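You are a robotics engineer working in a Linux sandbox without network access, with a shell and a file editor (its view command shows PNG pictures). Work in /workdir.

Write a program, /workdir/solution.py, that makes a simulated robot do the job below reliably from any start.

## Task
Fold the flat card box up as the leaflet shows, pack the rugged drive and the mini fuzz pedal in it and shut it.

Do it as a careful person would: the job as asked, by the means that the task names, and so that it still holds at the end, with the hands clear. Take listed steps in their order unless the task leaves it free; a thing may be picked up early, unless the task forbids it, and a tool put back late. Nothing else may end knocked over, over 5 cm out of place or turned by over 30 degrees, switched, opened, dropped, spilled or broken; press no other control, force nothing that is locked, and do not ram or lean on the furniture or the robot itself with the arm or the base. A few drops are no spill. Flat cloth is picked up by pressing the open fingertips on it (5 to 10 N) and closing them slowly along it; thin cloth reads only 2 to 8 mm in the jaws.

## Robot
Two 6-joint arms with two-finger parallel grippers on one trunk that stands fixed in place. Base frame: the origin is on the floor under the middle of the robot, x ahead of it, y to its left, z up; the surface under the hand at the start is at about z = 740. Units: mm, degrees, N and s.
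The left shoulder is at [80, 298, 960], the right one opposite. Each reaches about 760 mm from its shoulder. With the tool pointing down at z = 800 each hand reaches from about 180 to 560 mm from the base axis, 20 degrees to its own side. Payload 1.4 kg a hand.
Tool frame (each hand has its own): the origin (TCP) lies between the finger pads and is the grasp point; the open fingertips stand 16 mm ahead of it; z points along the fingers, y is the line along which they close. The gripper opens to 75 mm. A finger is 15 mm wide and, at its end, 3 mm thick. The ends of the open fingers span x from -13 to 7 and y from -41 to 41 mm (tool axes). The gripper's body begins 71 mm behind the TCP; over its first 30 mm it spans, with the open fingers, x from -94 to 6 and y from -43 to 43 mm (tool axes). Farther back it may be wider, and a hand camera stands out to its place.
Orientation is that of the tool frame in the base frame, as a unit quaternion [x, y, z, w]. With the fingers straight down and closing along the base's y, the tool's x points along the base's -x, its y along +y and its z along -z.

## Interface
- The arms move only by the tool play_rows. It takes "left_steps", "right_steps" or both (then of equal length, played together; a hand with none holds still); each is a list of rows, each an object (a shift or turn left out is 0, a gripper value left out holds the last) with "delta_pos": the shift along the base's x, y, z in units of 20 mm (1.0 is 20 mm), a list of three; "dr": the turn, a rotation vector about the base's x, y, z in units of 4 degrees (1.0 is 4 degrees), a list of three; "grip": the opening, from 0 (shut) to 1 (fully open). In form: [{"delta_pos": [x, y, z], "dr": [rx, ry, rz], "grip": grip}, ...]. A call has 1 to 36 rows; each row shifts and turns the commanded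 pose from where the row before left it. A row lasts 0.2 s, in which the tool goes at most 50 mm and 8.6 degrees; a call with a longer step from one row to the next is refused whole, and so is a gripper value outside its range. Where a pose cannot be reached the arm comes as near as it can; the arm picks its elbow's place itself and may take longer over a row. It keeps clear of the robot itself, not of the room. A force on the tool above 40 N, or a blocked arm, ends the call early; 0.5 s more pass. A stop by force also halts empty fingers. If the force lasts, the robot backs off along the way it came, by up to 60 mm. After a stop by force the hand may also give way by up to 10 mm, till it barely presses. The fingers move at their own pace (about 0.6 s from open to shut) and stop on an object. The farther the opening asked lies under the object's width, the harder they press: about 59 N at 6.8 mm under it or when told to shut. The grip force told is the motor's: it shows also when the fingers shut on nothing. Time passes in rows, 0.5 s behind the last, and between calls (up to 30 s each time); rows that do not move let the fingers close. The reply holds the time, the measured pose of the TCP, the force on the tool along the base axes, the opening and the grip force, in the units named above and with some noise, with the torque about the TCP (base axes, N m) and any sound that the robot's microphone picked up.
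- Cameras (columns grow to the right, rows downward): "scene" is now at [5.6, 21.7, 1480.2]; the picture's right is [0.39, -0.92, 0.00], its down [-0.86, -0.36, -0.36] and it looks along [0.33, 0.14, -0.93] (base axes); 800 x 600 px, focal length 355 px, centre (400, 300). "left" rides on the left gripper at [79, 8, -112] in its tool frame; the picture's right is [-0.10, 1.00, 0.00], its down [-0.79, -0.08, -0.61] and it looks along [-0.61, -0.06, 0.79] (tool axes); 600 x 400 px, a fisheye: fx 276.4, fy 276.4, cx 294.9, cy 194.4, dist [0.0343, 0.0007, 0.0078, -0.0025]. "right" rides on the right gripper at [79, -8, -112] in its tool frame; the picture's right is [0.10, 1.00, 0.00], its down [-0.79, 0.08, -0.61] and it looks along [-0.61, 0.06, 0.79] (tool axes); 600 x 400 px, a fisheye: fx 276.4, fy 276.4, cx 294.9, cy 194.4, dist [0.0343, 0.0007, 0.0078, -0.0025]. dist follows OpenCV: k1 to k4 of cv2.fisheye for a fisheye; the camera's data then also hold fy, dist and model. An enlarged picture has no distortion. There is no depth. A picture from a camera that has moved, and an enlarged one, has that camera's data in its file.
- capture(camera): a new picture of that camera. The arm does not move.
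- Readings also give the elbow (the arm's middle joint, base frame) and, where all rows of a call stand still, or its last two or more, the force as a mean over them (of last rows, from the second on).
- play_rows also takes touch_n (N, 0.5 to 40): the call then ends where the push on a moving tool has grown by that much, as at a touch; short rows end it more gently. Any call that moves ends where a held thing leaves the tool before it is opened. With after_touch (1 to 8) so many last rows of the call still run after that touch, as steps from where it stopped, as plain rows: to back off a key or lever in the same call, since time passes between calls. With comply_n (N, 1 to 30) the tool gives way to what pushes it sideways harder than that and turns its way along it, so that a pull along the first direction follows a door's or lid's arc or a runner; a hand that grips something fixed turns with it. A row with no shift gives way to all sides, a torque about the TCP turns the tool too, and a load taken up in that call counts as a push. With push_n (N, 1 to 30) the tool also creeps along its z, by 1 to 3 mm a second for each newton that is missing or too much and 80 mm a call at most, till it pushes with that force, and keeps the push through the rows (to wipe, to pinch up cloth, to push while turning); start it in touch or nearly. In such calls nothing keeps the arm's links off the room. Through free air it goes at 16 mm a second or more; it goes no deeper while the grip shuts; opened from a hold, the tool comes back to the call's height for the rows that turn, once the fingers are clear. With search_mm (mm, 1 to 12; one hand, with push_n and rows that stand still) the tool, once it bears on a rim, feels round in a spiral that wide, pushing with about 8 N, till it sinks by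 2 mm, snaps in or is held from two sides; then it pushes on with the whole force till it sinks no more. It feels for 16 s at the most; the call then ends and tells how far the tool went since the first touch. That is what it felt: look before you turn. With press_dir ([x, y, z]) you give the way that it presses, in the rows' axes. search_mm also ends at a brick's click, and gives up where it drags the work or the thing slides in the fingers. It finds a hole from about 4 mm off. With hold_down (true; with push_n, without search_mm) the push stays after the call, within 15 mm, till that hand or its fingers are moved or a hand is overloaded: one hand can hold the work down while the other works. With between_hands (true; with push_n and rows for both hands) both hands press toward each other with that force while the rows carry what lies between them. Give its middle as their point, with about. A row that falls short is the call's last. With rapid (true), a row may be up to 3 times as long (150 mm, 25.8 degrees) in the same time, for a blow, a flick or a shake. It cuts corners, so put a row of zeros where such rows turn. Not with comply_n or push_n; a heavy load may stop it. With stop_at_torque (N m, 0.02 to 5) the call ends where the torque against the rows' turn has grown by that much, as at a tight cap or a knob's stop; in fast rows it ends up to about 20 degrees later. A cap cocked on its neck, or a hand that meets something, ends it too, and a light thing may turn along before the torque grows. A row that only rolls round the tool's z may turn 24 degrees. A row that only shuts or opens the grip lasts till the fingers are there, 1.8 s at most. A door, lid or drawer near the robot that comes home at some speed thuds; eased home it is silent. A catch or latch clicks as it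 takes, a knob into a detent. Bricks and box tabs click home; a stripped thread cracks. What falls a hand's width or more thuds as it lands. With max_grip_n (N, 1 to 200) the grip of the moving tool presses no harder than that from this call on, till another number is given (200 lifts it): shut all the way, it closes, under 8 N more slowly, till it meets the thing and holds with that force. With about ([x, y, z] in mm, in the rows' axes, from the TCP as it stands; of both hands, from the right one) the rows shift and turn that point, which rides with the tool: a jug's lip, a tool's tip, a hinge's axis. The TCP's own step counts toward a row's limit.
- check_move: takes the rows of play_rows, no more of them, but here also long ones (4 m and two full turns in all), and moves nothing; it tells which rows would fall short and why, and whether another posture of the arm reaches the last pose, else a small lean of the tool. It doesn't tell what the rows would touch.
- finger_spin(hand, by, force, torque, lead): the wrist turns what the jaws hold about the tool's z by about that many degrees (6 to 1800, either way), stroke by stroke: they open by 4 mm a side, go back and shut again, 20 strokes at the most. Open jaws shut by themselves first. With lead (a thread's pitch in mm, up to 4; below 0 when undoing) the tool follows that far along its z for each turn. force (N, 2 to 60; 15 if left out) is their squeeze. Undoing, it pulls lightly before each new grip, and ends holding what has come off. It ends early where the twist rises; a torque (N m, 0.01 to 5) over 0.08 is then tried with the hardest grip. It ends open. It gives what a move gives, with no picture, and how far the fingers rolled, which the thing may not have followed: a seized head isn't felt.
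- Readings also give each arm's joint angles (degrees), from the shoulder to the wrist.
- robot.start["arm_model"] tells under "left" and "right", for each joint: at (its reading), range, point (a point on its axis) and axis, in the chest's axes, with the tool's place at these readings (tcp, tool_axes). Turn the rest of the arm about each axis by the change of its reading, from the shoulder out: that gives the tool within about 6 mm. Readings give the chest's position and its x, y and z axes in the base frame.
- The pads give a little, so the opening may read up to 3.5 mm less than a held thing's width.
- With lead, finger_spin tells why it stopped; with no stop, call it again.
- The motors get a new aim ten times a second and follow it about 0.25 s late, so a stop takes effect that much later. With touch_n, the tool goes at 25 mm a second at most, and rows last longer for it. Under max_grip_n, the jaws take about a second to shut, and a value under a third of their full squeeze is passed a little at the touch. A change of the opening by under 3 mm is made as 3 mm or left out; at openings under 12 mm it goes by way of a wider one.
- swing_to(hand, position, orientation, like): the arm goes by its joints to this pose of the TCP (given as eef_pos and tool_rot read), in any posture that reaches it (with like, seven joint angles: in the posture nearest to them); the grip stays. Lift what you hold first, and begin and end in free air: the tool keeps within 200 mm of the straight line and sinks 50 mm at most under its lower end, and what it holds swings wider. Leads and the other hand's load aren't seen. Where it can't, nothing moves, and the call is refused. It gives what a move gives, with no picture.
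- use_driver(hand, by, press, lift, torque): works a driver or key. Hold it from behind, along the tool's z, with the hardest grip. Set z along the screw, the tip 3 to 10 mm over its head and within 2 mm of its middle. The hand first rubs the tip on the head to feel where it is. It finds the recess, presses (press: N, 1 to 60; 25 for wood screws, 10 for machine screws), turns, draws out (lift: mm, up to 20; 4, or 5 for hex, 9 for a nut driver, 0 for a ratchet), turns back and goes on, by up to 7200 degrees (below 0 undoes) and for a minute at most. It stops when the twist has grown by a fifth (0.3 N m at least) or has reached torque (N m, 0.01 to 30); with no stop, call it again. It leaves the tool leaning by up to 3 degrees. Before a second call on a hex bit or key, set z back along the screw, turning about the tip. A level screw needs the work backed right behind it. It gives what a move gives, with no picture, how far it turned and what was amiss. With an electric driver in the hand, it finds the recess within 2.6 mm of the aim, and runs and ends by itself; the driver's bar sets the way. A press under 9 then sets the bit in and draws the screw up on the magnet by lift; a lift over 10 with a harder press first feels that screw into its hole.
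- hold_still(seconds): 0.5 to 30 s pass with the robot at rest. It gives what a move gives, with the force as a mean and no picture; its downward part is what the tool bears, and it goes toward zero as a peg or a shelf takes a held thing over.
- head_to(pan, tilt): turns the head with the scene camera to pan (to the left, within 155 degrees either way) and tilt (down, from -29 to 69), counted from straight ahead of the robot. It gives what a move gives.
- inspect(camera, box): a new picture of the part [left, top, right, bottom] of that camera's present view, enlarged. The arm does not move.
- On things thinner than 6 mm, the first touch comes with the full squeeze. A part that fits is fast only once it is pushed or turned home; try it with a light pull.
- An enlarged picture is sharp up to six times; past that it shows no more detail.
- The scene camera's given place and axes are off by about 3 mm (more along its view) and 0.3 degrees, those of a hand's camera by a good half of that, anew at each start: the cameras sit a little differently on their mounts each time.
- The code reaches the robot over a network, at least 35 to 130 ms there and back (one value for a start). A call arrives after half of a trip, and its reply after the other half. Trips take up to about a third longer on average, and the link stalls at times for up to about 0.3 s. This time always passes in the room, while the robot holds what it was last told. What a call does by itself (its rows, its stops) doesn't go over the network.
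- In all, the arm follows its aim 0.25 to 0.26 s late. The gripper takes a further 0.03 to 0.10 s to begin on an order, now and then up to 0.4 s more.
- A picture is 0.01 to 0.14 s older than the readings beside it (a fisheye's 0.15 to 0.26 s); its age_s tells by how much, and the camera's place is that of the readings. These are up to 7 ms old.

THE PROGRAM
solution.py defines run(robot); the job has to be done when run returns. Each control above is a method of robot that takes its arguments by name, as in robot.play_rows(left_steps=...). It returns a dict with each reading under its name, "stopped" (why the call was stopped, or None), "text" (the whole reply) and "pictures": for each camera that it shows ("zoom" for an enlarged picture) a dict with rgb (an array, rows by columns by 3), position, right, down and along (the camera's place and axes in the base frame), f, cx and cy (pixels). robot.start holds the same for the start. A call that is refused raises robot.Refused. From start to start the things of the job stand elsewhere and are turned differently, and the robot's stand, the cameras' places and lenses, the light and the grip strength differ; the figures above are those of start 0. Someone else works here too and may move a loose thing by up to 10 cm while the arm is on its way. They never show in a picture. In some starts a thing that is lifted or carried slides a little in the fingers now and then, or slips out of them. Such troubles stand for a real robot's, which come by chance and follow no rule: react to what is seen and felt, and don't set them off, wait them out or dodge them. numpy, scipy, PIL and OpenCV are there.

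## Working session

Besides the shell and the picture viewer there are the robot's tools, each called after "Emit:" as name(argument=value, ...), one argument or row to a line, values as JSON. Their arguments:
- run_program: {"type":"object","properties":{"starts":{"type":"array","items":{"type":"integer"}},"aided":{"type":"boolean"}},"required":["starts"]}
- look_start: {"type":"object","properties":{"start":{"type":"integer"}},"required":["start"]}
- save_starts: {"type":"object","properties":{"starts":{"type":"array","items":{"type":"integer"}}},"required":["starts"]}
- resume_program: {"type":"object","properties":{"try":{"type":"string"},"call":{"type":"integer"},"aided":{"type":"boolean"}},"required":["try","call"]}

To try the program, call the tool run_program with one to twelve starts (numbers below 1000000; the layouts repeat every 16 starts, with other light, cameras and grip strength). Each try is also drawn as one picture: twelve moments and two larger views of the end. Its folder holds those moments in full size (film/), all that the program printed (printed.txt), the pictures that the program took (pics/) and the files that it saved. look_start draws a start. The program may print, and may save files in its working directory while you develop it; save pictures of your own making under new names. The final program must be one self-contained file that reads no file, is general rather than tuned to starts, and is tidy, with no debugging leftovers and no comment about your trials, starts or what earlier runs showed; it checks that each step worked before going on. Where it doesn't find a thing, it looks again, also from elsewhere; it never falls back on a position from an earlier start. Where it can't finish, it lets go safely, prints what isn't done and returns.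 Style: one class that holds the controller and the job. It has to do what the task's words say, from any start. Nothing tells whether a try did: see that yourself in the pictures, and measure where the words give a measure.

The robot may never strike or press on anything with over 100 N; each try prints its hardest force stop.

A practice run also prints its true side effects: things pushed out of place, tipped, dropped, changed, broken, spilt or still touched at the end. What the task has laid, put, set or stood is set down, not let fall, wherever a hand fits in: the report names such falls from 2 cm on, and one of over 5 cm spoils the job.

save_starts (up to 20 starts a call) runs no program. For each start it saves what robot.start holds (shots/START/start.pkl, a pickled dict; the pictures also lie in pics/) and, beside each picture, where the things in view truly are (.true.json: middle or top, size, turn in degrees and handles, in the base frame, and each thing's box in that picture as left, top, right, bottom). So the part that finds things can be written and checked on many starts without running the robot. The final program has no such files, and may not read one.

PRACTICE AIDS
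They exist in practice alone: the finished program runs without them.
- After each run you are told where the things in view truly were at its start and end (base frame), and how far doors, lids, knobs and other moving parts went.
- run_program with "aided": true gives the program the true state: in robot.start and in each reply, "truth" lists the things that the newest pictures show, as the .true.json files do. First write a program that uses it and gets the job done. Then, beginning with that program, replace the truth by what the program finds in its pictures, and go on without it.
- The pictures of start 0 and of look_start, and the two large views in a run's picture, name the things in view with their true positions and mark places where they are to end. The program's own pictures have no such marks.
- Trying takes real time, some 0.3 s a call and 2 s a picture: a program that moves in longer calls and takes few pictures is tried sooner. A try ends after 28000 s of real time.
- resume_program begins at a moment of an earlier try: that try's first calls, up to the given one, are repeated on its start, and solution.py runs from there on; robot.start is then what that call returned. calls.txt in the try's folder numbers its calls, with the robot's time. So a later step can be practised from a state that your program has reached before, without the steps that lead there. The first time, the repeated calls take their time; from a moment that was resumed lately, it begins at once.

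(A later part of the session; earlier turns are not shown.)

```bash
cd /workdir && cat dev/d_job.py
```

```text
    # ---- the tray

    def drag_blank(self):
        """Press on the flat blank with both hands and slide it to the bench."""
        def track(point):
            return [placed(pose, point) for pose in self.blank_way()]
        places = ((170, 55), (-10, -20)) if self.folds['left side'] else ((35, 108), (35, -108))
        tracks = {hand: track([*place, CARD]) for hand, place in zip(HANDS, places)}
        axes = {hand: self.leaning(hand, tracks[hand], 5) for hand in HANDS}
        self.travel(**{hand: dict(at=tracks[hand][0] + 50 * UP, axes=axes[hand], gap=0) for hand in HANDS})
        self.move(50, 25, True, **{hand: dict(at=tracks[hand][0] + 6 * UP, axes=axes[hand]) for hand in HANDS})
        self.move(30, **{hand: dict(at=tracks[hand][0], axes=axes[hand], push=-8 * UP) for hand in HANDS})
        goals = {hand: track(self.in_box(self.tip(hand)[0]))[-1] for hand in HANDS}
        self.move(30, **{hand: [dict(at=at, push=3.5 * (at - last) / (np.linalg.norm(at - last) + 1) - 8 * UP)
                                for last, at in zip(points, points[1:])] for hand, points in tracks.items()})
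        for _ in range(8):
            lacks = {hand: (goals[hand] - self.tip(hand)[0]) * [1, 1, 0] for hand in HANDS}
            if max(map(np.linalg.norm, lacks.values())) < 3:
                break
            self.move(**{hand: dict(push=self.push[hand] + lack / max(np.linalg.norm(lack) / 1.5, 6), seconds=0.4)
                         for hand, lack in lacks.items()})
        self.move(30, **{hand: [dict(push=-4 * UP), dict(at=tracks[hand][-1] + 40 * UP, push=0 * UP)]
                         for hand in HANDS})

    def hold_floor(self, hand, x, y, tilt=35, spin=0, toward=90, press=20):
        """Press the box to the table."""
        axes = lean(tilt, -toward * SIGN[hand], -spin * SIGN[hand])
        self.travel(**{hand: self.spot((x, y, 85), axes)})
        self.move(80, 25, True, **{hand: self.spot((x, y, 12), axes)})
        self.move(15, **{hand: [self.spot((x, y, 4), axes, push=-force * UP) for force in (2, press)]})

    def pry(self, hand, edge, inward, spin, roll, span=65):
        """Bend a flat panel a little off the table: one finger presses beyond its crease, the other pad lifts its edge.

        inward is the heading from the point on the edge toward the crease, spin the tool's heading."""
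        across = rz(inward)
        finger = 1 if (lean(0, 0, spin)[:, 1] @ across[:, 0]) > 0 else -1

        def spot(z, tilt, gap, press=0):
            axes = turn(-tilt * across[:, 1]) @ lean(slant, spin, spin)
            return self.spot([*edge, z] + span * across[:, 0], axes, gap, finger, -press * UP)
        for slant in range(0, 41, 4):
            point = spot(CARD, -roll, span)
            if self.reaches(hand, point['at'], point['axes'], 7):
                break
        tilt, level = 4, 2.7
        self.travel(**{hand: spot(75, tilt, span + 9)})
        self.move(60, 25, True, **{hand: spot(25, tilt, span + 9)})
        self.go(hand, **spot(12, tilt, span + 9), speed=30, within=2)
        self.move(12, **{hand: spot(CARD, tilt, span + 9, 2)})
        for _ in range(4):
            self.move(20, 5, **{hand: [spot(CARD, tilt, span + 9, 22), dict(seconds=0.4)]})
            lack = level - np.degrees(self.tip(hand)[1][:, 2] @ rz(self.box[2]) @ across[:, 0]) / cosd(slant)
            self.note('tilt', tilt, level - lack, 0)
            if abs(lack) < 0.7:
                break
            tilt = min(tilt + np.clip(1.2 * lack, -2, 2), 8)
        self.move(**{hand: [dict(spot(CARD, tilt, span, 22), gap=span - 9), dict(seconds=0.8)]})
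        self.move(20, 10, squeeze=15, **{hand: [
            dict(spot(CARD, tilt - 4, span, 22), gap=span - 13), dict(spot(CARD, tilt - 7, span, 22), gap=span - 34),
            dict(spot(CARD, -roll, span - 8, 22), gap=span - 34), dict(seconds=2)]})
        held = self.width(hand) > span - 29
        self.move(40, **{hand: [spot(CARD, -roll, 75, 12), spot(25, -roll, 75), spot(75, 0, 75)]})
        return held

    def fold_side(self, hand):
        """Fold a side so far over that it springs back to upright; a second folding takes less force."""
        s, again = SIGN[hand], self.folds[hand + ' side'] > 62

        def spot(y, z, gap=30, push=(0, 0)):
            return self.spot((-15, s * y, z), lean(38, -90 * s) @ ry(-18), gap, s, (0, s * push[0], push[1]))

        def arc(angle):
            along, normal = np.array([cosd(angle), sind(angle)]), np.array([-sind(angle), cosd(angle)])
            slope = max(angle, 52)
            at = [91.4, 1.5] + 43.6 * along - 1.5 * normal - 11 * np.array([cosd(slope), sind(slope)])
            force = np.interp(angle, [15, 50, 135, 150], [4, 5, 6.5, 9 if again else 15.5])
            return spot(*at, 30, force * normal - along)
        self.hold_floor(OTHER[hand], -15, -20 * s)
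        self.travel(**{hand: spot(146, 75)})
        if again:
            self.move(60, 30, True, **{hand: [spot(135, 32), spot(118, 32)]})
        else:
            self.move(60, 30, True, **{hand: [spot(146, 20), spot(142, 8)]})
            self.move(10, **{hand: [spot(142, 1, push=(0, -1)), dict(seconds=0.4)]})
            level = self.fingertip(hand, s)[2]
            self.move(12, **{hand: [spot(142, level + 2), spot(128, level + 3, push=(-2, 0.5))]})
            self.follow(hand, [arc(angle) for angle in (20, 35, 50, 65, 80)])
        self.follow(hand, [arc(angle) for angle in (95, 108, 121, 133)])
        self.move(20, **{hand: [arc(142), arc(150)]})
        self.call('hold_still', seconds=5)
        self.move(30, **{hand: [arc(135), dict(arc(115), push=0.5 * arc(115)['push']), dict(arc(90), push=0 * UP),
                                spot(115, 50), spot(115, 85)]})

    def nudge_side(self, hand):
        """Push a side that has sagged upright again."""
        s = SIGN[hand]

        def spot(y, z, force=0):
            return self.spot((0, s * y, z), lean(15, -90 * s), push=(0, -s * force, 0))
        self.hold_floor(OTHER[hand], -8, -22 * s, 33, 15)
        self.travel(**{hand: spot(125, 80)})
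        self.move(60, 25, True, **{hand: spot(125, 30)})
        self.move(20, **{hand: [spot(96, 30, 3), dict(seconds=2), spot(115, 30)]})

    def fold_ear(self, hand, end):
        """Sweep an ear (end -1 at the front, 1 at the back) round till it nearly lies against its side."""
        s = SIGN[hand]
        side = rx(-3 * s)

        def arc(angle, back=0, up=0, force=0.0):
            tilt = np.interp(angle, [70, 130], [18, -8])
            axes = side @ (lean(tilt, -45 * s, 52 * s) if end < 0 else rx(-s * tilt) @ lean(8, 0))
            along = side @ [end * cosd(angle), -s * sind(angle), 0]
            normal = side @ [-end * sind(angle), -s * cosd(angle), 0]
            height = np.interp(angle, [60, 110], [14, 22])
            at = ([end * 63.1, s * 91.4, 1.5 + up] + height * side[:, 2] + 38 * along
                  - (1.5 + back + finger_reach(axes, normal, 42 - height)) * normal)
            return self.spot(at, axes, push=force * normal)
        rest = self.folds[hand + (' back ear' if end > 0 else ' front ear')]
        start, stop = min(rest - 4, -18), 173 if rest > 60 else 165
        outside = 8 + 44 * cosd(min(self.folds[hand + ' side'], 90) - 12)
        self.travel(**{hand: arc(start, outside, 65)})
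        self.move(60, 25, True, **{hand: arc(start, outside)})
        self.move(25, **{hand: [arc(angle, force=0.8) for angle in np.linspace(start + 3, stop, 13)]})
        self.call('hold_still', seconds=4)
        self.move(40, **{hand: [arc(150), arc(150, 0, 30), arc(150, 0, 65)]})

    def inner_wall(self, angles, run=44.3):
        """A point on the inner wall's outer face, run mm from its crease, and the direction into it."""
        ways = np.array([[-cosd(angle), 0, sind(angle)] for angle in np.cumsum(angles)])
        normal = np.cross([0, 1, 0], ways[2])
        return [-66.6, 50, 1.5] + [43.2, 6.6, run] @ ways - 1.5 * normal, normal

    def raise_front(self, start=None):
        """Lift the front panels by their edge and crease the wall's top.

        With a start angle there is room for the finger beside the edge; else it slides up to it on the table."""
        def lift(front, depth, force=1.0, off=0):
            edge = self.inner_wall((front, min(front / 2, 6) * force, min(front / 2, 5) * force))[0]
            inward = [-66.6, 50, 1.5] - edge
            inward /= np.linalg.norm(inward)
            way = np.cross(inward, [0, 1, 0])
            tilt = np.interp(front, [0, 50, 90], [8, 20, 14])
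            at = edge - depth * ry(-tilt)[:, 2] - [off, 0, 0]
            push = np.interp(front, [0, 10, 30], [-1.5, 3.3, 2.8]) * way + np.interp(front, [12, 55], [5.5, 0]) * inward
            return self.spot(at, ry(-tilt) @ rx(-np.interp(front, [25, 60], [0, 20])) @ lean(0, 0, -90),
                             np.interp(front, [30, 70], [70, 42]), -1, force * push, way=way)
        self.hold_floor('right', 15, -30, 30, 55)
        if start is None:
            self.travel(left=lift(0, -75, 0, -2))
            self.move(50, 25, True, left=[lift(0, -35, 0, 6), lift(0, -6, 0, 6)])
            self.move(15, left=[dict(lift(0, 0, 0, 5), push=-2 * UP), dict(lift(0, 1), seconds=1)])
        else:
            self.travel(left=lift(start, -55, 0, -20))
            self.move(40, 25, True, left=lift(start, -15, 0, 8))
            self.move(40, 25, True, left=[lift(start, -6, 0, 8), lift(start, 13, 0, 8)])
            self.move(15, left=dict(lift(start + 3, 15), seconds=1))
        for front, depth in ((12, 16), (20, 17), (32, 18), (46, 21), (60, 25), (75, 29), (88, 30)):
            if front > (start or 0) + 3:
                self.follow('left', [lift(front, depth)], most=2)
        self.crease_top()

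    def crease_top(self):
        """Bend the top of the upright front wall over, pushing square to it close above the crease."""
        hinge = np.array([-62, 50, 44])

        def bend(angle, force):
            slope = min(angle - 4, 95)
            return self.spot(hinge + ry(angle) @ (24 * UP), ry(-12) @ rx(-20) @ lean(0, 0, -90), 42, -1,
                             ry(slope) @ [force, 0, 0])
        angle, force = 0, 7
        for _ in range(16):
            point = bend(angle + 16, force)
            self.move(15, left=[point, dict(seconds=0.4)], right=dict(push=point['push'] * [-0.7, -0.7, 0] - 20 * UP))
            x, _, z = self.fingertip('left', -1) - hinge
            self.note('crease', angle, force, x, z)
            if x < -4 or np.hypot(x, z) > 42:
                break
            if np.hypot(x, z) < 14:
                raise RuntimeError('the wall slips in between the sides')
            force = min(force + (1.5 if atand(x, z) < angle + 8 else 0.4), 19)
            angle = atand(x, z)
            if angle > 100:
                break
        if angle < 85:
            raise RuntimeError('the top does not bend')
        self.folds['top'] = 56
        self.move(30, left=[dict(seconds=3), bend(75, 6), bend(55, 0)], right=dict(push=-20 * UP))
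        at = self.tip('left')[0]
        self.move(50, left=[dict(at=at + rz(self.box[2]) @ [-35, 0, up]) for up in (5, 50)])

    def lock_front(self):
        """Roll the inner wall over with the far finger, squeeze the double wall and rock it till the tabs click."""
        def roll(angles, tilt, gap, ahead=0.0, down=0.0, off=0, up=0):
            at, normal = self.inner_wall(angles, np.interp(sum(angles), [180, 216], [24, 32]))
            at += [-np.interp(sum(angles), [130, 200], [3, 0]), 0, up] - off * normal
            return self.spot(at, ry(-tilt) @ rx(-22) @ lean(0, 0, -90), gap, 1, (ahead, 0, -down))

        def rock(tilt, down, gap=0):
            return self.spot((-63.5 + tilt / 4, 50, 14), ry(tilt) @ rx(-22) @ lean(0, 0, -90), gap, push=-down * UP)

        def bear_on(point):
            """Make for a waypoint, trimming the push by how far off it the fingertip stays."""
            for _ in range(4):
                self.move(15, left=[dict(point, push=point['push'] + rz(self.box[2]) @ trim), dict(seconds=0.6)])
                x, y, z = self.in_box(self.tip('left')[0]) - self.in_box(point['at'])
                trim[:] -= [0.12 * np.clip(x - 2, -7, 3), 0.08 * y, 0.25 * np.clip(z + 2, -8, 4)]
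                if x > -2.5 and z < 6:
                    return
                if x < -11 or z > 14:
                    break
            raise RuntimeError('the inner wall slipped from under the finger')
        trim, self.clicks = np.zeros(3), 0
        self.hold_floor('right', 22, -34, 30, 55, press=17)
        self.travel(left=roll((51, 54, 10), 15, 0, off=12, up=45))
        self.move(50, 25, True, left=roll((51, 54, 10), 15, 0, off=12))
        self.move(15, left=[roll((62, 58, 12), 20, 30, 1.2, 1.2), dict(seconds=0.6)])
        for step in (((72, 66, 13), 28, 54, 1.6, 2.8), ((86, 68, 13), 28, 38, 3.5, 3.5), ((90, 78, 15), 18, 37, 3, 7),
                     ((90, 86, 25), 10, 38, 1.5, 9.5), ((90, 86, 40), 5, 38, 0, 10), ((90, 86, 55), 3, 32, 0, 9.5),
                     ((90, 86, 70), 0, 25, 0, 7), ((90, 86, 85), 0, 17, 0, 6)):
            bear_on(roll(*step))
        for back, ahead in (0, 13), (-6, 16), (-10, 18):
            self.move(10, 8, left=[rock(back, 2), dict(seconds=0.8)])
            if self.width('left') < 12:
                self.move(10, 8, squeeze=15, left=[rock(ahead, 5), dict(seconds=2)])
            if self.clicks > 1:
                break
        self.move(30, left=[dict(gap=24), rock(5, 0, 40)])

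    def wall_grip(self, angle=0, up=0, gap=0, force=0):
        """The left hand's waypoint on the front wall of the tray, which is tipped back by angle."""
        crease = np.array([66.6, 0, 1.5])
        return self.spot(crease + ry(angle) @ ([-63.3, 30, 14 + up] - crease), ry(angle) @ lean(28, -90, -90), gap,
                         push=-force * UP)

    def straddle_wall(self):
        """Lower the open left jaws over the front wall; an inner wall that has sprung out stops them."""
        self.travel(left=self.wall_grip(0, 65, 30))
        self.go('left', **self.wall_grip(0, 42, 30), within=2.5)
        self.move(40, left=[self.wall_grip(0, 10, 30), dict(seconds=0.4)])
        return self.in_box(self.tip('left')[0])[2] < 31

    def take_tray(self):
        """Slide the tray onto the bench by its front wall, and keep hold of it."""
        if not self.straddle_wall():
            raise RuntimeError('the jaws do not get over the front wall')
        self.go('left', **self.wall_grip(0, 0, 30), within=2)
        self.move(left=[self.wall_grip(), dict(seconds=0.6)])
        self.check_grip('left', 6, 12, 'the front wall')
        self.box = self.bench.copy()
        self.go('left', **self.wall_grip(0, 1), speed=30, spin=15, within=2)

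    def release_tray(self):
        self.move(25, 15, left=[self.wall_grip(force=1), self.wall_grip(gap=30), dict(seconds=0.4)])

    def bend_back(self):
        """Tip the tray back, so that the table bends the back wall."""
        self.take_tray()
        arc = [self.wall_grip(angle, force=3.5) for angle in (8, 18, 28, 33, 38)]
        arc = [point for point in arc if self.reaches('left', point['at'], point['axes'], 0)]
        self.move(25, 15, left=arc + [dict(seconds=2)] + [self.wall_grip(angle, force=2) for angle in (28, 18, 8)])
        self.release_tray()

    # ---- the lid

    def wing_grip(self, hand, back, lid, wing=0, gap=0, out=0, push=(0, 0, 0), slant=36):
        """The waypoint at which a hand has the upper corner of its wing between the jaws."""
        s = SIGN[hand]
        at, axes = folded(hand + ' wing', {'back': back, 'lid': lid, hand + ' wing': wing}, (194, s * 109, 1.5))
        axes = axes @ ry(90) @ lean(slant, -90 * s, -90 * s)
        return self.spot(at - out * axes[:, 2], axes, gap, push=push)

    def take_wing(self, hand, angles, out, slant):
        self.travel(**{hand: self.wing_grip(hand, *angles, 50, out, slant=slant)})
        self.go(hand, **self.wing_grip(hand, *angles, 50, slant=slant), within=2)
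        self.move(**{hand: [self.wing_grip(hand, *angles, slant=slant), dict(seconds=0.6)]})
        self.check_grip(hand, 1, 4.5, f'the {hand} wing')

    def scoop_lid(self):
        """Slide a finger under the flat left wing, lift the lid upright on it and shut the jaws on the wing."""
        def lift(back, force=2.2, out=0, up=0):
            at, lid = folded('lid', dict(back=back, lid=min(back / 3, 8)), (185, 122.6, 0))
            axes = lean(np.interp(back, [4, 22, 35], [45, 62, 68]), -70 - back / 6, -np.interp(back, [0, 90], [12, 96]))
            return self.spot(at + np.interp(back, [22, 45], [17, 32]) * axes[:, 2] + [0, out, up], axes, 40, 1,
                             force * lid[:, 2] - [0, 0.5 * force * cosd(back), 0], way=lid[:, 2])
        start = max(4, self.folds['back'] + self.folds['lid'] - 10)
        press = -1.0 * (start < 6)
        self.travel(left=lift(start, 0, 24, 75))
        self.move(60, 25, True, left=lift(start, 0, 24 + start / 2, 6))
        self.move(25, left=[lift(start, 1.5 * press, 22), lift(start, press, -6)])
        for back in (12, 22, 35, 50, 65, 80, 90):
            if back > start:
                self.follow('left', [lift(back)], 6, 1.5, 35)
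        self.move(20, left=[self.wing_grip('left', 90, 6, 0, 12, push=(-1.5, 0, 0)), dict(seconds=0.4),
                            dict(gap=0), dict(seconds=0.6)])

    def raise_lid(self):
        """Stand the lid up and hold it by both wings; gives the slant of the left hand's grip."""
        self.hold_floor('right', -12, -30, 35, 45, 45)
        if self.folds['left wing'] > 25:
            slant, angles = 60, [self.folds[name] for name in ('back', 'lid', 'left wing')]
            self.take_wing('left', angles, 40, slant)
            self.move(25, 15, left=[self.wing_grip('left', *step, push=(-1.5, 0, 0), slant=slant)
                                    for step in np.linspace(angles, (90, 6, 50), 8)[1:]])
            self.folds['left wing'] = 50
        else:
            slant = 36
            self.scoop_lid()
        self.check_grip('left', 1, 4.5, 'the left wing')
        self.folds['back'] = BACK_AT_REST
        self.move(left=dict(push=np.array([-1.5, 0, -3])))
        self.rise('right')
        self.travel(right=self.spot((-10, -130, 180), lean(35, 90, 70), 50))
        self.take_wing('right', (90, 4, self.folds['right wing']), 70, 36)
        return slant

    def check_grip(self, hand, least, most, what):
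        if not least < self.width(hand) < most:
            raise RuntimeError(f'no grip on {what}')

    def flap_grip(self, back, lid, flap, gap=0, out=0):
        """The right hand's waypoint on the flap; where the lid leans far back, the hand leans a little ahead of it."""
        at, axes = folded('flap', dict(back=back, lid=lid, flap=flap), (248, -35, 1.5))
        axes = axes @ ry(90 - max(0, 160 - 1.7 * (back + lid) - flap)) @ lean(38, 90, 90)
        return self.spot(at - out * axes[:, 2], axes, gap)

    def take_flap(self, *angles):
        self.travel(right=self.flap_grip(*angles, 60, 55))
        self.go('right', **self.flap_grip(*angles, 60), within=2)
        self.move(right=[self.flap_grip(*angles), dict(seconds=0.6)])
        self.check_grip('right', 1, 4.5, 'the flap')

    def track_tray(self):
        """See where the tray has got to while a hand holds its lid upright."""
        solids = box_solids({**self.folds, 'back': 86, 'lid': 4})
        pose, share, _ = self.locate(self.look(self.on_box(0, 0, 20), 380), 'card', solids, TRAY, self.box, 50, 21)
        self.note('tray', pose, share)
        if share > 0.45:
            self.box = pose

    def fold_flap(self):
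        def both(*steps):
            clamps = [self.wing_clamp('left', 162, self.opening['left'], 0, 0, *step[:2]) for step in steps]
            self.move(40, 20, left=[dict(clamp, push=-2 * UP) for clamp in clamps],
                      right=[self.flap_grip(*step) for step in steps])
        self.take_flap(90, 6, self.folds['flap'])
        both((88, 3, 25), (85, 0, 50), (82, 0, 75), (80, 0, 95))
        self.call('hold_still', seconds=2)
        self.check_grip('right', 1, 4.5, 'the flap')
        self.folds['flap'] = 52
        both((84, 0, 75), (88, 0, 55))
        self.move(50, right=[self.flap_grip(88, 0, 55, 24), self.flap_grip(88, 0, 55, 24, 40)])

    def crease_flap(self):
        """With the lid leaning back, turn the flap so far that it springs back to a little under square."""
        start = np.array([self.folds[name] for name in ('back', 'lid', 'flap')])
        self.take_tray()
        self.move(left=self.wall_grip(force=5))
        self.take_flap(*start)
        self.move(40, 20, right=[self.flap_grip(*angles) for angles in np.linspace(start, (42, 0, 135), 8)[1:]])
        self.call('hold_still', seconds=4)
        self.check_grip('right', 1, 4.5, 'the flap')
        steps = (115, 0, 0), (95, 0, 0), (76, 0, 0), (76, 30, 0), (76, 30, 45)
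        self.move(40, 25, right=[self.flap_grip(46, 3, *step) for step in steps])
        self.folds['flap'] = 74
        self.release_tray()

    def wing_clamp(self, hand, wing, gap, force=0.0, out=0, back=90, lid=4, ahead=0):
        """The waypoint at which the near fingertip bears on the wing, the far finger being behind the lid."""
        s = SIGN[hand]
        at, _ = folded(hand + ' wing', {'back': back, 'lid': lid, hand + ' wing': wing}, (182, s * 111, 0))
        axes = ry(90 - back - lid) @ lean(55, -88 * s, -88 * s)
        return self.spot(at + [ahead, s * (out + 3), 0], axes, gap, -s, (0, -s * force, 0))

    def fold_wing(self, hand, slant=36):
        """Twist the held wing in, then clamp it flat against the lid, so that it springs back to just over square."""
        def brace(force):
            return {OTHER[hand]: dict(push=rz(self.box[2]) @ [-1.5, SIGN[hand] * force, -3])}

        def clamp(ahead):
            self.go(hand, **self.wing_clamp(hand, 68, 42, out=12, ahead=ahead), speed=30, within=3)
            for wing, gap, force in (70, 42, 0.5), (90, 40, 3), (110, 32, 4), (130, 24, 4), (150, 16, 3), (170, 0, 1):
                point = self.wing_clamp(hand, wing, gap, force, ahead=ahead * gap / 42)
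                self.move(15, **{hand: [point, dict(seconds=0.4)]}, **brace(force))
                if self.width(hand) > max(gap + 5, 12):
                    clear = self.wing_clamp(hand, 90, 50, out=20, ahead=ahead)
                    self.move(30, **{hand: [dict(gap=50), clear]}, **brace(0))
                    return False
            return True

        def grip(*step):
            return self.wing_grip(hand, 90, 4, *step, slant=slant)
        twist = [grip(wing) for wing in np.linspace(self.folds[hand + ' wing'], 135, 10)[1:]]
        self.move(40, 20, **{hand: twist + [dict(seconds=3)]}, **brace(0))
        self.check_grip(hand, 1, 6, f'the {hand} wing')
        self.move(50, 25, **{hand: [grip(115), grip(95), grip(70), grip(70, 24), grip(70, 24, 45)]})
        self.move(80, 35, True, **{hand: [self.wing_grip(hand, 90, 4, 20, 40, 60),
                                          self.wing_clamp(hand, 68, 42, out=35)]})
        if not any(clamp(ahead + 2 * SIGN[hand]) for ahead in (2, 11, 20, -7)):
            raise RuntimeError(f'the {hand} wing does not fold')
        # Card that stays clamped flat goes on yielding.
        self.move(**{hand: dict(gap=self.width(hand) + 3.3)})
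        self.folds[hand + ' wing'] = 98

    def release_wing(self, hand, back, lid, ahead):
        """Open the clamp; with ahead below 0 the far finger stays close behind the lid and takes the wing's spring."""
        steps = (162, self.opening[hand], 0, 0), (150, 30, 0, ahead), (110, 50, 0, ahead), (90, 50, 30, ahead)
        self.move(30, **{hand: [self.wing_clamp(hand, wing, gap, 0, out, back, lid, shift)
                                for wing, gap, out, shift in steps]})

    def fold_lid_parts(self):
        try:
            slant = self.raise_lid()
            self.fold_wing('right')
            self.fold_wing('left', slant)
            self.release_wing('right', 90, 4, -14)
            self.travel(right=self.spot((50, -130, 230), lean(30, 90, 85), 42))
            self.track_tray()
            self.fold_flap()
        finally:
            # The lid's spring would shove the tray away from the opening left hand.
            if self.push['right'][2] > -10:
                self.let_go('right')
                self.travel(right=self.spot((-10, -130, 200), lean(35, 90, 70)))
                self.hold_floor('right', -12, -30, 35, 45, 45, 12)
        self.release_wing('left', 84, 0, 0)

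    def hook_lid(self, back, lid):
        """Hook the lid's top with the far finger and draw it upright."""
        def hook(back, lid, depth, force=0.0, behind=0, up=0):
            slant = max(0, 105 - back - lid)
            at, axes = folded('lid', dict(back=back, lid=lid), (232.6 - depth * cosd(slant), -12, -depth * sind(slant)))
            return self.spot(at + [behind, 0, up], lean(33, -62, -85), 75, 1, force * np.minimum(axes[:, 2], [1, 0, 0]))
        self.travel(left=hook(back, lid, 21, 0, 25, 75))
        self.move(60, 25, True, left=hook(back, lid, 21, 0, 25))
        self.move(40, left=[hook(back + 10, lid, 21, 0.4), hook(back / 2 + 50, lid / 2 + 5, 22, 0.9),
                            hook(90, 24, 24, 1.7)])

    def hold_rim(self):
        """Pin the box with the right fingers on the top of its front wall, beside the flap's way."""
        def spot(z, push=(0, 0, 0)):
            return self.spot((-63.5, -73, z), ry(-5) @ lean(40, 90, 150), push=push)
        self.travel(right=spot(95))
        self.go('right', **spot(54), speed=40, within=2)
        self.move(15, right=[spot(48), dict(spot(47, (1, 1.5, -12)), seconds=1)])

    def tuck_flap(self):
        """Hold the lid down with the far finger; the near one turns the flap in and guides it behind the front wall."""
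        hinge = np.array([70, -20, 44.5])

        def pinch(lid, pitch, gap, press, shove=0.0, run=78):
            """The far fingertip on the lid, run mm from its hinge, and the hand pitched against it."""
            swing = ry(90 - lid)
            return self.spot(hinge + swing @ [-run, 0, 5.5], swing @ ry(-pitch) @ lean(38, -90, -90), gap, 1,
                             (shove, 0, -press))

        def felt():
            """The lid's angle and the far fingertip's run."""
            x, _, z = self.fingertip('left', 1) - hinge
            self.note('felt', atand(-x, z) + atand(5.5, np.hypot(x, z)), np.hypot(x, z))
            return atand(-x, z) + atand(5.5, np.hypot(x, z)), np.hypot(x, z)
        self.move(22, 15, left=[pinch(35, 60, 75, 1.1, -1.5, 98), pinch(51, 42, 75, 1.5, -1.2, 90),
                                pinch(66, 26, 75, 1.6, -0.4, 80), dict(seconds=1)])
        press = 1.8 + np.clip(0.4 * (66 - felt()[0]), -1.3, 1.5)
        self.move(15, left=pinch(66, 26, 66, press, 0.8))
        for shove in (1.4, 2.3, 3.2, 4.1, 5):
            self.move(8, left=[pinch(67, 31, 48, press, shove), dict(seconds=0.6)])
            if felt()[1] < 80:
                break
        self.move(15, 12, left=pinch(74, 30, 48, press + 0.6, shove))
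        for press in press + np.arange(0.6, 5, 1.2):
            self.move(15, 12, left=[pinch(81, 25, 48, press, 0.7 * shove), dict(seconds=0.4)])
            if felt()[0] > 78:
                break
        if felt()[0] < 71:
            raise RuntimeError('the flap does not go in')
        # The near finger must be off the lid's end before the hand turns, or the jaws lever the lid open.
        self.move(20, 12, left=[pinch(81, 22, 56, press, -1.5, 80), pinch(82, 17, 68, press, -1.5, 80)])
        self.move(40, right=[dict(push=0 * UP), dict(at=self.on_box(-85, -90, 58))])
        self.move(20, 15, left=[pinch(84, 0, 68, press, -0.4, 80), pinch(87, -14, 68, press + 1, -0.4, 80)])
        for press in (9, 13):
            self.move(20, left=[pinch(93, -18, 68, press, -1, 84), dict(seconds=0.6)])
            if felt()[0] > 91:
                break
        self.call('hold_still', seconds=12)

    def press_lid(self):
        """Press a lid home whose flap is already behind the front wall."""
        axes = lean(35, -90)
        self.travel(left=self.spot((-30, 0, 110), axes))
        self.move(25, left=[self.spot((-30, 0, 55), axes, push=-3 * UP), self.spot((-30, 0, 45), axes, push=-10 * UP)])
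        self.call('hold_still', seconds=20)
        self.rise('left')

    def shut_lid(self):
        self.hold_rim()
        self.hook_lid(self.folds['back'], self.folds['lid'])
        self.tuck_flap()
        self.rise('left')
```

```bash
cd /workdir && cat dev/b_card.py && cat dev/c_see.py
```

```text
def both_sides(half):
    return half + [(x, -y) for x, y in half[::-1]]


def blank_panels():
    """The blank as name: (parent, point on the crease, axis of the crease, outline).

    In the box's frame x runs from the floor's middle toward the lid, y to the left and z up."""
    panels = {
        'floor': (None, None, None, both_sides([(66.6, 91.4), (-66.6, 91.4)])),
        'front': ('floor', (-66.6, 0), (0, 1), both_sides([(-66.6, 93.4), (-110.5, 93.4)])),
        'top': ('front', (-109.8, 0), (0, 1), both_sides([(-110.5, 89.5), (-116.4, 89.5)])),
        'inner': ('top', (-116.4, 0), (0, 1), both_sides([(-116.4, 89.3), (-157.7, 86.4)])),
        'back': ('floor', (66.6, 0), (0, -1), both_sides([(110.5, 92), (66.6, 92)])),
        'lid': ('back', (109.6, 0), (0, -1), both_sides([(233.6, 88), (110.5, 88)])),
        'flap': ('lid', (232.6, 0), (0, -1), both_sides([(268.6, 72), (233.6, 83)])),
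    }
    for hand, s in SIGN.items():
        def own(outline):
            return [(x, s * y) for x, y in outline[::s]]
        panels[hand + ' tab'] = ('inner', (-157.7, 0), (0, 1), own(
            [(-157.7, 68), (-160.7, 66), (-160.7, 35), (-157.7, 33)]))
        panels[hand + ' side'] = ('floor', (0, s * 91.4), (s, 0), own(
            [(64, 91.4), (64, 135), (-64, 135), (-64, 91.4)]))
        panels[hand + ' front ear'] = (hand + ' side', (-63.1, 0), (0, 1), own(
            [(-64, 95), (-64, 133.4), (-99.5, 133.4), (-119.3, 123), (-119.3, 95)]))
        panels[hand + ' back ear'] = (hand + ' side', (63.1, 0), (0, -1), own(
            [(115, 95), (115, 123), (94.5, 133.4), (64, 133.4), (64, 95)]))
        panels[hand + ' wing'] = ('lid', (0, s * 87.1), (s, 0), own(
            [(227.5, 87.1), (214, 122.6), (156, 122.6), (145, 118), (134, 112), (124.5, 104), (118.5, 95),
             (116.5, 87.1)]))
    return panels


PANELS = blank_panels()
LID = ('back', 'lid', 'flap', 'left wing', 'right wing')
FRONT = ('front', 'top', 'inner', 'left tab', 'right tab')
TRAY = ('floor', 'front', 'left side', 'right side')
FLUTE = 7.66
BACK_AT_REST = 47

# Length, width and height of the items' bodies.
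ITEMS = {'drive': (95, 53, 17), 'pedal': (92, 40, 20)}


def folded(name, folds, points=(0, 0, 0)):
    """Where points of a panel, given as on the flat blank, lie with these fold angles; and the panel's axes."""
    points, axes = np.asarray(points, float), np.eye(3)
    while name != 'floor':
        parent, crease, axis, _ = PANELS[name]
        swing, pivot = turn(folds.get(name, 0) * np.array([*axis, 0])), np.array([*crease, CARD / 2])
        points, axes, name = (points - pivot) @ swing.T + pivot, swing @ axes, parent
    return points, axes


def prism(outline, *heights):
    return np.array([(x, y, z) for x, y in outline for z in heights], float)


def box_solids(folds):
    return {name: folded(name, folds, prism(panel[3], 0, CARD))[0] for name, panel in PANELS.items()}


def item_solids(name):
    length, width, height = ITEMS[name]
    return {name: prism(both_sides([(length / 2, width / 2), (-length / 2, width / 2)]), 2, height)}


def placed(pose, points):
    """From the frame of a thing at pose (x, y, heading) on the table into the base frame."""
    return np.asarray(points) @ rz(pose[2]).T + [pose[0], pose[1], TABLE]


def unplaced(pose, points):
    return (np.asarray(points) - [pose[0], pose[1], TABLE]) @ rz(pose[2])


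def cast(points, eye):
    """Where the lines of sight through these points meet the plane z = 0."""
    return eye[:2] + (points[..., :2] - eye[:2]) * eye[2] / (eye[2] - points[..., 2:])


def outward(steps):
    return steps[:, ::-1] * [1, -1] / (np.linalg.norm(steps, axis=1)[:, None] + 1e-9)


def silhouette(solids, names, eye):
    """Points where the named convex solids stand against open table, and the outline's direction at each."""
    rims = {name: corners[cv2.convexHull(np.float32(cast(corners, eye)), returnPoints=False)[:, 0]]
            for name, corners in solids.items()}
    points, ways = [], []
    for name in names:
        for a, b in zip(rims[name], np.roll(rims[name], -1, 0)):
            length = np.linalg.norm(b - a)
            for run in np.arange(2.5, length - 2, 4):
                ways.append((b - a) / length)
                points.append(a + run * ways[-1])
    points, ways = np.array(points), np.array(ways)
    flat = cast(points, eye)
    beside = flat + np.array([1, 4, 7])[:, None, None] * outward(cast(points + ways, eye) - flat)
    clear = np.ones(len(points), bool)
    for rim in rims.values():
        rim = cast(rim, eye)
        normals = outward(np.roll(rim, -1, 0) - rim)
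        clear &= (beside @ normals.T > (rim * normals).sum(1)).any(2).all(0)
    return points[clear], ways[clear]


def finger_reach(axes, way, depth):
    """How far the shut fingers stand out from their tip along a direction, within depth of the tip."""
    return max((axes @ [x, y, -up]) @ way for up in (0, depth)
               for x in (6.2 + 0.07 * up, -6.2 - 0.7 * up) for y in (3 + 0.3 * up, -3 - 0.3 * up))


def lean(tilt, toward, spin=0):
    """Tool axes: spun about the vertical, then tilted so that the fingers point toward that heading."""
    return rz(toward) @ ry(-tilt) @ rz(spin - toward) @ DOWN


# The box's pose at which both hands reach all its panels.
BENCH = np.array([398.0, 72, 0])
RIM = prism(both_sides([(64, 92.9), (-67.7, 92.9)]), 44, 45)
OVER_THINGS = 100
ELBOW_ROOM = prism(both_sides([(125, 150), (45, 195), (0, 195), (-45, 195), (-125, 150)]), 0)

# Postures from which a hand sights the blank: place over the bench, then tilt, roll and spin of the tool.
VIEWS = ((0, 70, 130, 20, 0, 0), (20, 70, 80, 25, -25, 80), (40, 20, 70, 40, 0, 0), (0, 0, 80, 30, 15, -80),
         (-20, 90, 60, 10, -20, 30), (40, 60, 70, 20, 20, -30), (-50, 40, 70, 10, -15, -40), (60, 60, 70, 30, 10, 60))


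    # ---- pictures

    def picture(self, reply, name):
        camera = dict(reply['pictures'][name])
        u, _, v = np.linalg.svd(np.array([camera['right'], camera['down'], camera['along']]).T)
        camera.update(axes=u @ v, position=np.array(camera['position'], float))
        rgb = camera['rgb'].astype(np.float32)
        camera['light'] = rgb.mean(-1)
        red, green, blue = np.moveaxis(rgb, -1, 0) / (camera['light'] + 15)
        glare = np.exp((rgb - 255) / 42) @ np.float32([1, 0.5, 0])
        camera.update(card=red - blue, pedal=blue - green, drive=red - green + glare,
                      lit=(rgb[..., 0] - rgb[..., 2]) / 80,
                      scale=camera['f'] / (camera['position'][2] - TABLE) * 0.9)
        return camera

    def look(self, at=None, span=300):
        """A picture from the head: the whole view, or an enlarged one span mm high round a point."""
        if at is None:
            camera = self.overview = self.picture(self.call('capture', camera='scene'), 'scene')
        else:
            view = self.overview
            half = np.clip(span / 2 * view['f'] / ((at - view['position']) @ view['axes'][:, 2]), 50, 290)
            half = np.array([half * 4 / 3, half])
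            middle = np.clip(project(view, at), half, [800, 600] - half)
            frame = [int(value) for value in (*(middle - half), *(middle + half))]
            camera = self.picture(self.call('inspect', camera='scene', box=frame), 'zoom')
        return dict(camera, position=camera['position'] + self.scene_shift)

    def from_above(self, camera, image):
        """The picture as a map of the table, indexed like MAP."""
        pixels = np.float32(project(camera, MAP))
        return cv2.remap(cv2.GaussianBlur(image, (0, 0), 1.5 * camera['scale']), pixels, None, cv2.INTER_LINEAR,
                         borderMode=cv2.BORDER_REPLICATE)

    def search(self, camera, tint, solids, names, pose, reach, sweep, ruled_out=()):
        """The pose within reach mm and sweep degrees at which a thing's outline stands out best."""
        slopes = np.array(np.gradient(self.from_above(camera, camera[tint])))
        slopes /= np.linalg.norm(slopes, axis=0) + 0.03
        near = np.linalg.norm(MAP[..., :2] - pose[:2], axis=2) < reach
        for other in ruled_out:
            near &= np.linalg.norm(MAP[..., :2] - other[:2], axis=2) > 30
        best = -np.inf, pose
        for heading in pose[2] + np.arange(-sweep, sweep + 1, 3):
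            eye = unplaced([*pose[:2], heading], camera['position'])
            points, ways = silhouette(solids, names, eye)
            flat = cast(points, eye)
            normals = outward(cast(points + ways, eye) - flat)
            cells = np.rint(rz(heading)[:2, :2] @ flat.T / CELL).astype(int)
            half, scores = abs(cells).max(), 0
            for slope, parts in zip(slopes, rz(heading)[:2, :2] @ normals.T):
                kernel = np.zeros((2 * half + 1,) * 2, np.float32)
                np.add.at(kernel, tuple(cells + half), -parts / len(parts))
                scores += cv2.filter2D(slope, -1, kernel)[near]
            if scores.max() > best[0]:
                best = scores.max(), np.array([*MAP[near][scores.argmax(), :2], heading])
        return best[1]

    def fit_rim(self, camera, tint, outline, place, count, radii):
        """Fit count numbers, with which place(numbers, points) lays an outline on the picture's edges.

        Gives the numbers, how many of the outline's points agree, and the numbers' covariance."""
        numbers = np.zeros(count)
        for radius in radii:
            rim, ways = outline
            pixels = project(camera, place(numbers, rim))
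            normals = -outward(project(camera, place(numbers, rim + ways)) - pixels)
            steps = np.arange(-radius - 3, radius + 3.1, 0.5)
            lines = pixels[:, None] + normals[:, None] * steps[:, None]
            drop = np.nan_to_num(-gaussian_filter1d(sample(camera[tint], lines, np.nan), 1.5, axis=1, order=1))
            drop *= np.roll(sample(camera['light'], lines), -5, 1) > 30
            best = drop[:, 6:-6].argmax(1) + 6
            before, peak, after = (drop[np.arange(len(best)), best + k] for k in (-1, 0, 1))
            found = (peak > 0.02) & (peak > before) & (peak > after)
            if found.sum() < 20:
                return numbers, 0, None
            offset = steps[best] + 0.25 * (before - after) / (before - 2 * peak + after - 1e-9)
            edges, normals, rim = (pixels + normals * offset[:, None])[found], normals[found], rim[found]
            fit = least_squares(
                lambda x: np.r_[((project(camera, place(x, rim)) - edges) * normals).sum(1), 0.02 * x],
                numbers, loss='cauchy', f_scale=radius / 8)
            numbers = fit.x
        agreeing = int((abs(fit.fun[:-count]) < max(0.8, 1.1 * camera['scale'])).sum())
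        return numbers, agreeing, np.linalg.inv(fit.jac.T @ fit.jac)

    def locate(self, camera, tint, solids, names, pose, reach, sweep, give=lambda points: 0):
        """A thing's pose, the share of its outline that the picture bears out, and how far the outline had to give.

        give(points) is the one way in which the outline may differ from the solids'."""
        pose = self.search(camera, tint, solids, names, pose, reach, sweep)
        outline = silhouette(solids, names, unplaced(pose, camera['position']))
        radii = [round(max(camera['scale'], 0.8) * radius) for radius in (9, 5, 3)]
        change, agreeing, _ = self.fit_rim(
            camera, tint, outline, lambda x, points: placed(pose + x[:3], points + x[3] * give(points)), 4, radii)
        return pose + change[:3], agreeing / len(outline[0]), change[3]

    def fluted_angle(self, camera, name):
        """A panel's fold angle, from where the flutes in its cut edge show; None if they don't."""
        corners = np.array(PANELS[name][3])
        runs = [np.linspace(a, b, int(abs(b[0] - a[0]))) for a, b in zip(corners, corners[1:])
                if abs(b[0] - a[0]) > 1.5 * abs(b[1] - a[1])]
        edge = np.concatenate(runs)
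        shifts = np.arange(-3.75, 3.8, 0.75) if 'ear' in name else np.zeros(1)
        rows = np.array([[np.c_[edge, np.full(len(edge), z + shift)] for shift in shifts] for z in (0.75, 2.25)])
        angles, scores = np.arange(-45.0, 140), []
        for angle in angles:
            points = placed(self.box, folded(name, {**self.folds, name: angle}, rows)[0])
            low, high = np.log(sample(camera['light'], project(camera, points)) + 10)
            waves = np.exp(2j * np.pi * edge[:, 0] / FLUTE)
            parts = np.cumsum([len(run) for run in runs[:-1]])
            strength = sum(abs(part @ (wave - wave.mean()))
                           for part, wave in zip(np.split(high - low, parts, 1), np.split(waves, parts)))
            scores.append((strength * (1 - 0.03 * abs(shifts))).max() / len(edge))
        self.score = max(scores), max(s for a, s in zip(angles, scores) if abs(a - angles[np.argmax(scores)]) > 12)
        self.note('flute', name, angles[np.argmax(scores)], int(100*self.score[0]), int(100*self.score[1]))
        return angles[np.argmax(scores)] if max(scores) > 0.14 else None

    def outlined_angles(self, camera, names, **ranges):
        """The fold angles, from their ranges, with which the named panels' outline fits the picture best."""
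        eye = self.in_box(camera['position'])
        tint = cv2.GaussianBlur(camera['card'], (0, 0), camera['scale'])

        def score(angles):
            points, ways = silhouette(box_solids({**self.folds, **dict(zip(ranges, angles))}), names, eye)
            pixels = project(camera, placed(self.box, points))
            normals = 2 * camera['scale'] * outward(project(camera, placed(self.box, points + ways)) - pixels)
            contrast = sample(tint, pixels + normals, np.nan) - sample(tint, pixels - normals, np.nan)
            return np.nansum(np.tanh(contrast / 0.3) - 0.35)
        return dict(zip(ranges, max(product(*ranges.values()), key=score)))

    def hand_view(self, hand):
        """A picture from a hand, placed where that camera truly is as far as the arm's errors are known."""
        self.call('hold_still', seconds=0.5)
        camera = self.picture(self.call('capture', camera=hand), hand)
        tcp, axes = forward(hand, self.joints(hand))
        mount = (camera['position'] - tcp) @ axes, axes.T @ camera['axes']
        camera['arm'] = self.joints(hand), self.way[hand].copy(), *mount
        camera['position'], camera['axes'] = self.camera_pose(hand, camera['arm'], self.errors[hand])
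        return camera

    def camera_pose(self, hand, arm, errors):
        q, way, mount, mount_axes = arm
        tcp, axes = self.true_tcp(hand, q, way, errors)
        return tcp + axes @ (mount + errors[9:12]), axes @ turn(errors[12:]) @ mount_axes

    def sight_blank(self, hand):
        """Learn the arm's errors from where its camera sees the flat blank."""
        camera = self.hand_view(hand)
        eye = camera['position']
        rim, ways = silhouette(box_solids({}), PANELS, self.in_box(eye))
        first = np.zeros(3)
        if len(self.sightings[hand]) < 2:
            warmth = cv2.GaussianBlur(np.clip(camera['card'], 0, 0.7), (0, 0), 3)
            inner, outer = (placed(self.box, rim + side * np.cross(ways, UP))[::2] - eye for side in (-9, 9))
            grid = np.stack(np.meshgrid(*[np.arange(-8, 8.1, 2)] * 3), -1).reshape(-1, 3)
            first = max(grid, key=lambda x: np.nansum(sample(warmth, project(camera, inner @ turn(x) + eye), np.nan)
                                                      - sample(warmth, project(camera, outer @ turn(x) + eye), np.nan)))

        def place(x, points):
            return (placed(self.box, points) - eye - x[:3]) @ turn(first + x[3:]) + eye
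        x, agreeing, spread = self.fit_rim(camera, 'card', (rim, ways), place, 6, (20, 14, 9, 6, 4, 4))
        if agreeing < 70:
            return
        weight = np.linalg.cholesky(np.linalg.inv(spread + np.diag([0.6**2] * 3 + [0.17**2] * 3))).T
        self.sightings[hand].append((camera['arm'], eye + x[:3], turn(first + x[3:]) @ camera['axes'], weight))
        self.fit_errors(hand)

    def fit_errors(self, hand):
        usual = np.array([1, 1.5, 1.5, 4, 4, 4, 6, 6, 2, 1.7, 1.7, 1.7, 0.2, 0.2, 0.2])

        def misfit(errors):
            parts = [errors / usual]
            for arm, position, axes, weight in self.sightings[hand]:
                at, model_axes = self.camera_pose(hand, arm, errors)
                parts.append(weight @ np.r_[position - at, turn_of(axes @ model_axes.T)])
            return np.concatenate(parts)
        self.errors[hand] = least_squares(misfit, self.errors[hand], loss='soft_l1', f_scale=2).x

    def calibrate(self, hand, views):
        """Sight the flat blank from several postures; sightings count only if the blank lay still meanwhile."""
        s, known = SIGN[hand], len(self.sightings[hand])
        for _ in range(3):
            before = self.box
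            for x, y, z, tilt, roll, spin in views:
                at = placed(self.bench, [x, s * y, z])
                for more in range(0, 51 - tilt, 10):
                    axes = rz(self.bearing(hand, at)) @ ry(-tilt - more) @ rx(s * roll) @ rz(s * spin) @ DOWN
                    if self.reaches(hand, at, axes, 8):
                        self.travel(**{hand: dict(at=at, axes=axes, gap=0)})
                        self.sight_blank(hand)
                        break
            self.park(hand)
            self.find_box(PANELS)
            if abs(self.box - before).max() < 3 and len(self.sightings[hand]) > known + len(views) / 2:
                return
            del self.sightings[hand][known:]
            self.fit_errors(hand)
        raise RuntimeError(f'the {hand} hand does not see the blank')

    # ---- finding things

    def find_blank(self):
        solids = box_solids({})
        for pan, tilt in ((10, 62), (30, 55), (-15, 55)):
            self.call('head_to', pan=pan, tilt=tilt)
            self.box = self.search(self.look(), 'card', solids, PANELS, np.array([430.0, 100, 0]), 450, 180)
            self.box, share, height = self.locate(self.look(self.on_box(50, 0), 560), 'card', solids, PANELS, self.box,
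                                                  30, 6, lambda points: UP)
            if share > 0.45:
                self.scene_shift[2] -= height
                return
        raise RuntimeError('the flat box is not to be seen')

    def hand_views(self):
        """Pictures from the hands, one after another from several places over the table."""
        for hand, x in product(HANDS[::-1], (300, 430)):
            at = np.array([x, 60 + SIGN[hand] * 230, TABLE + 200])
            self.travel(**{hand: dict(at=at, axes=self.leaning(hand, [at]), gap=75)})
            camera = self.hand_view(hand)
            self.park(hand)
            yield camera

    def find_box(self, names, middle=(50, 0, 0), span=430):
        """Find the box again by the named panels, whose fold angles are certain; gives the picture."""
        solids = box_solids(self.folds)
        wider = chain((self.look() for _ in range(2)), self.hand_views())
        while True:
            camera = self.look(self.on_box(*middle), span)
            pose, share, _ = self.locate(camera, 'card', solids, names, self.box, 50, 21)
            if names == TRAY and pose[0] < self.edge + 68:
                # Beyond the table the ground may have the card's hue, but the tray's lit rim still stands out.
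                rim = {'rim': RIM, 'back': solids['back'], 'lid': solids['lid']}
                pose, share, _ = max((pose, share, 0), self.locate(camera, 'lit', rim, ['rim'], pose, 13, 3),
                                     key=lambda found: found[1])
            self.note('box', pose, share)
            if share > 0.45:
                self.box = pose
                return camera
            view = next(wider, None)
            if view is None:
                raise RuntimeError('the box is not to be seen')
            self.box = self.search(view, 'card', solids, names, self.box, 250, 75)

    def find_item(self, name):
        """Look for an item with the head, then with the hands from over the table."""
        solids, camera, poses = item_solids(name), self.look(), []
        near, reach = (self.items[name], 200) if name in self.items else (np.array([440.0, 0, 0]), 350)
        for reach in (reach, 450, reach, 450, 450):
            poses.append(self.search(camera, name, solids, solids, near, reach, 90, poses))
            if self.sight_item(name, self.look(placed(poses[-1], [0, 0, 0]), 260), poses[-1], 30):
                return
        if not any(self.sight_item(name, view, np.r_[view['position'][:2] + [70, 0], 0], 250)
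                   for view in self.hand_views()):
            raise RuntimeError(f'the {name} is not to be seen')

    def sight_item(self, name, camera, pose, reach):
        solids = item_solids(name)
        pose = self.search(camera, name, solids, solids, pose, reach, 90)
        pose, share, growth = self.locate(camera, name, solids, solids, pose, 20, 9,
                                          lambda points: points * [2, 2, 0] / ITEMS[name])
        self.note('item', name, pose, int(100*share), growth)
        seen = share > 0.55 and abs(growth) < 3
        if seen:
            self.items[name] = pose
        return seen

    def item_area(self, name):
        return placed(self.items[name], item_solids(name)[name])

    def map_table(self):
        """Find the table's near edge and how much room there is at each place between the things that stay."""
        camera = self.look(np.array([430.0, 40, TABLE]), 800)
        card, pedal, light = (self.from_above(camera, camera[tint]) for tint in ('card', 'pedal', 'light'))
        blank = [placed(self.box, corners) for corners in box_solids({}).values()]
        loose = covered(blank, 12) | covered(map(self.item_area, ITEMS), 33)
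        beside = covered(blank, 40) & ~loose
        slopes = np.gradient(np.log(light + 20))
        steps = np.median(slopes[0][:, abs(MAP[0, :, 1] - 50) < 300], axis=1)
        self.edge = MAP[np.where(MAP[:, 0, 0] < self.box[0], steps, 0).argmax(), 0, 0]
        hue = np.hypot(card - np.median(card[beside]), pedal - np.median(pedal[beside]))
        odd = (hue > 0.2) | (np.hypot(*slopes) > 0.09)
        odd = cv2.morphologyEx(np.uint8(odd & ~loose & (MAP[..., 0] > self.edge + 10)), cv2.MORPH_OPEN, np.ones((2, 2)))
        self.room = distances(odd == 0)
        # What looks long and slender may stand upright and tip easily, so the whole hand gives it a berth.
        solid = distances(self.room <= 7) > 7
        slender = solid & (distances(distances(solid) <= 19) > 27)
        _, labels, sizes, _ = cv2.connectedComponentsWithStats(np.uint8(slender))
        upright = (sizes[:, 2:4].max(1) * CELL > 48) & (sizes[:, 4] * CELL**2 > 450)
        self.berth = distances(~(slender & upright[labels]))

    def choose_bench(self, nearer=0):
        """The pose for the work: near where both hands reach best, well on the table and clear of other things."""
        def cost(pose):
            area = covered([placed(pose, corners) for corners in (*box_solids({}).values(), ELBOW_ROOM)])
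            return np.linalg.norm(pose - best) + np.maximum(8 - self.room[area], 0).sum() / 10
        best = BENCH - [nearer / 2, 0, 0]
        self.bench = min((np.maximum(BENCH + [-x, y, 0], [self.edge + 70, 0, 0])
                          for x in range(0, nearer + 9, 4) for y in range(0, 21, 5)), key=cost)
```

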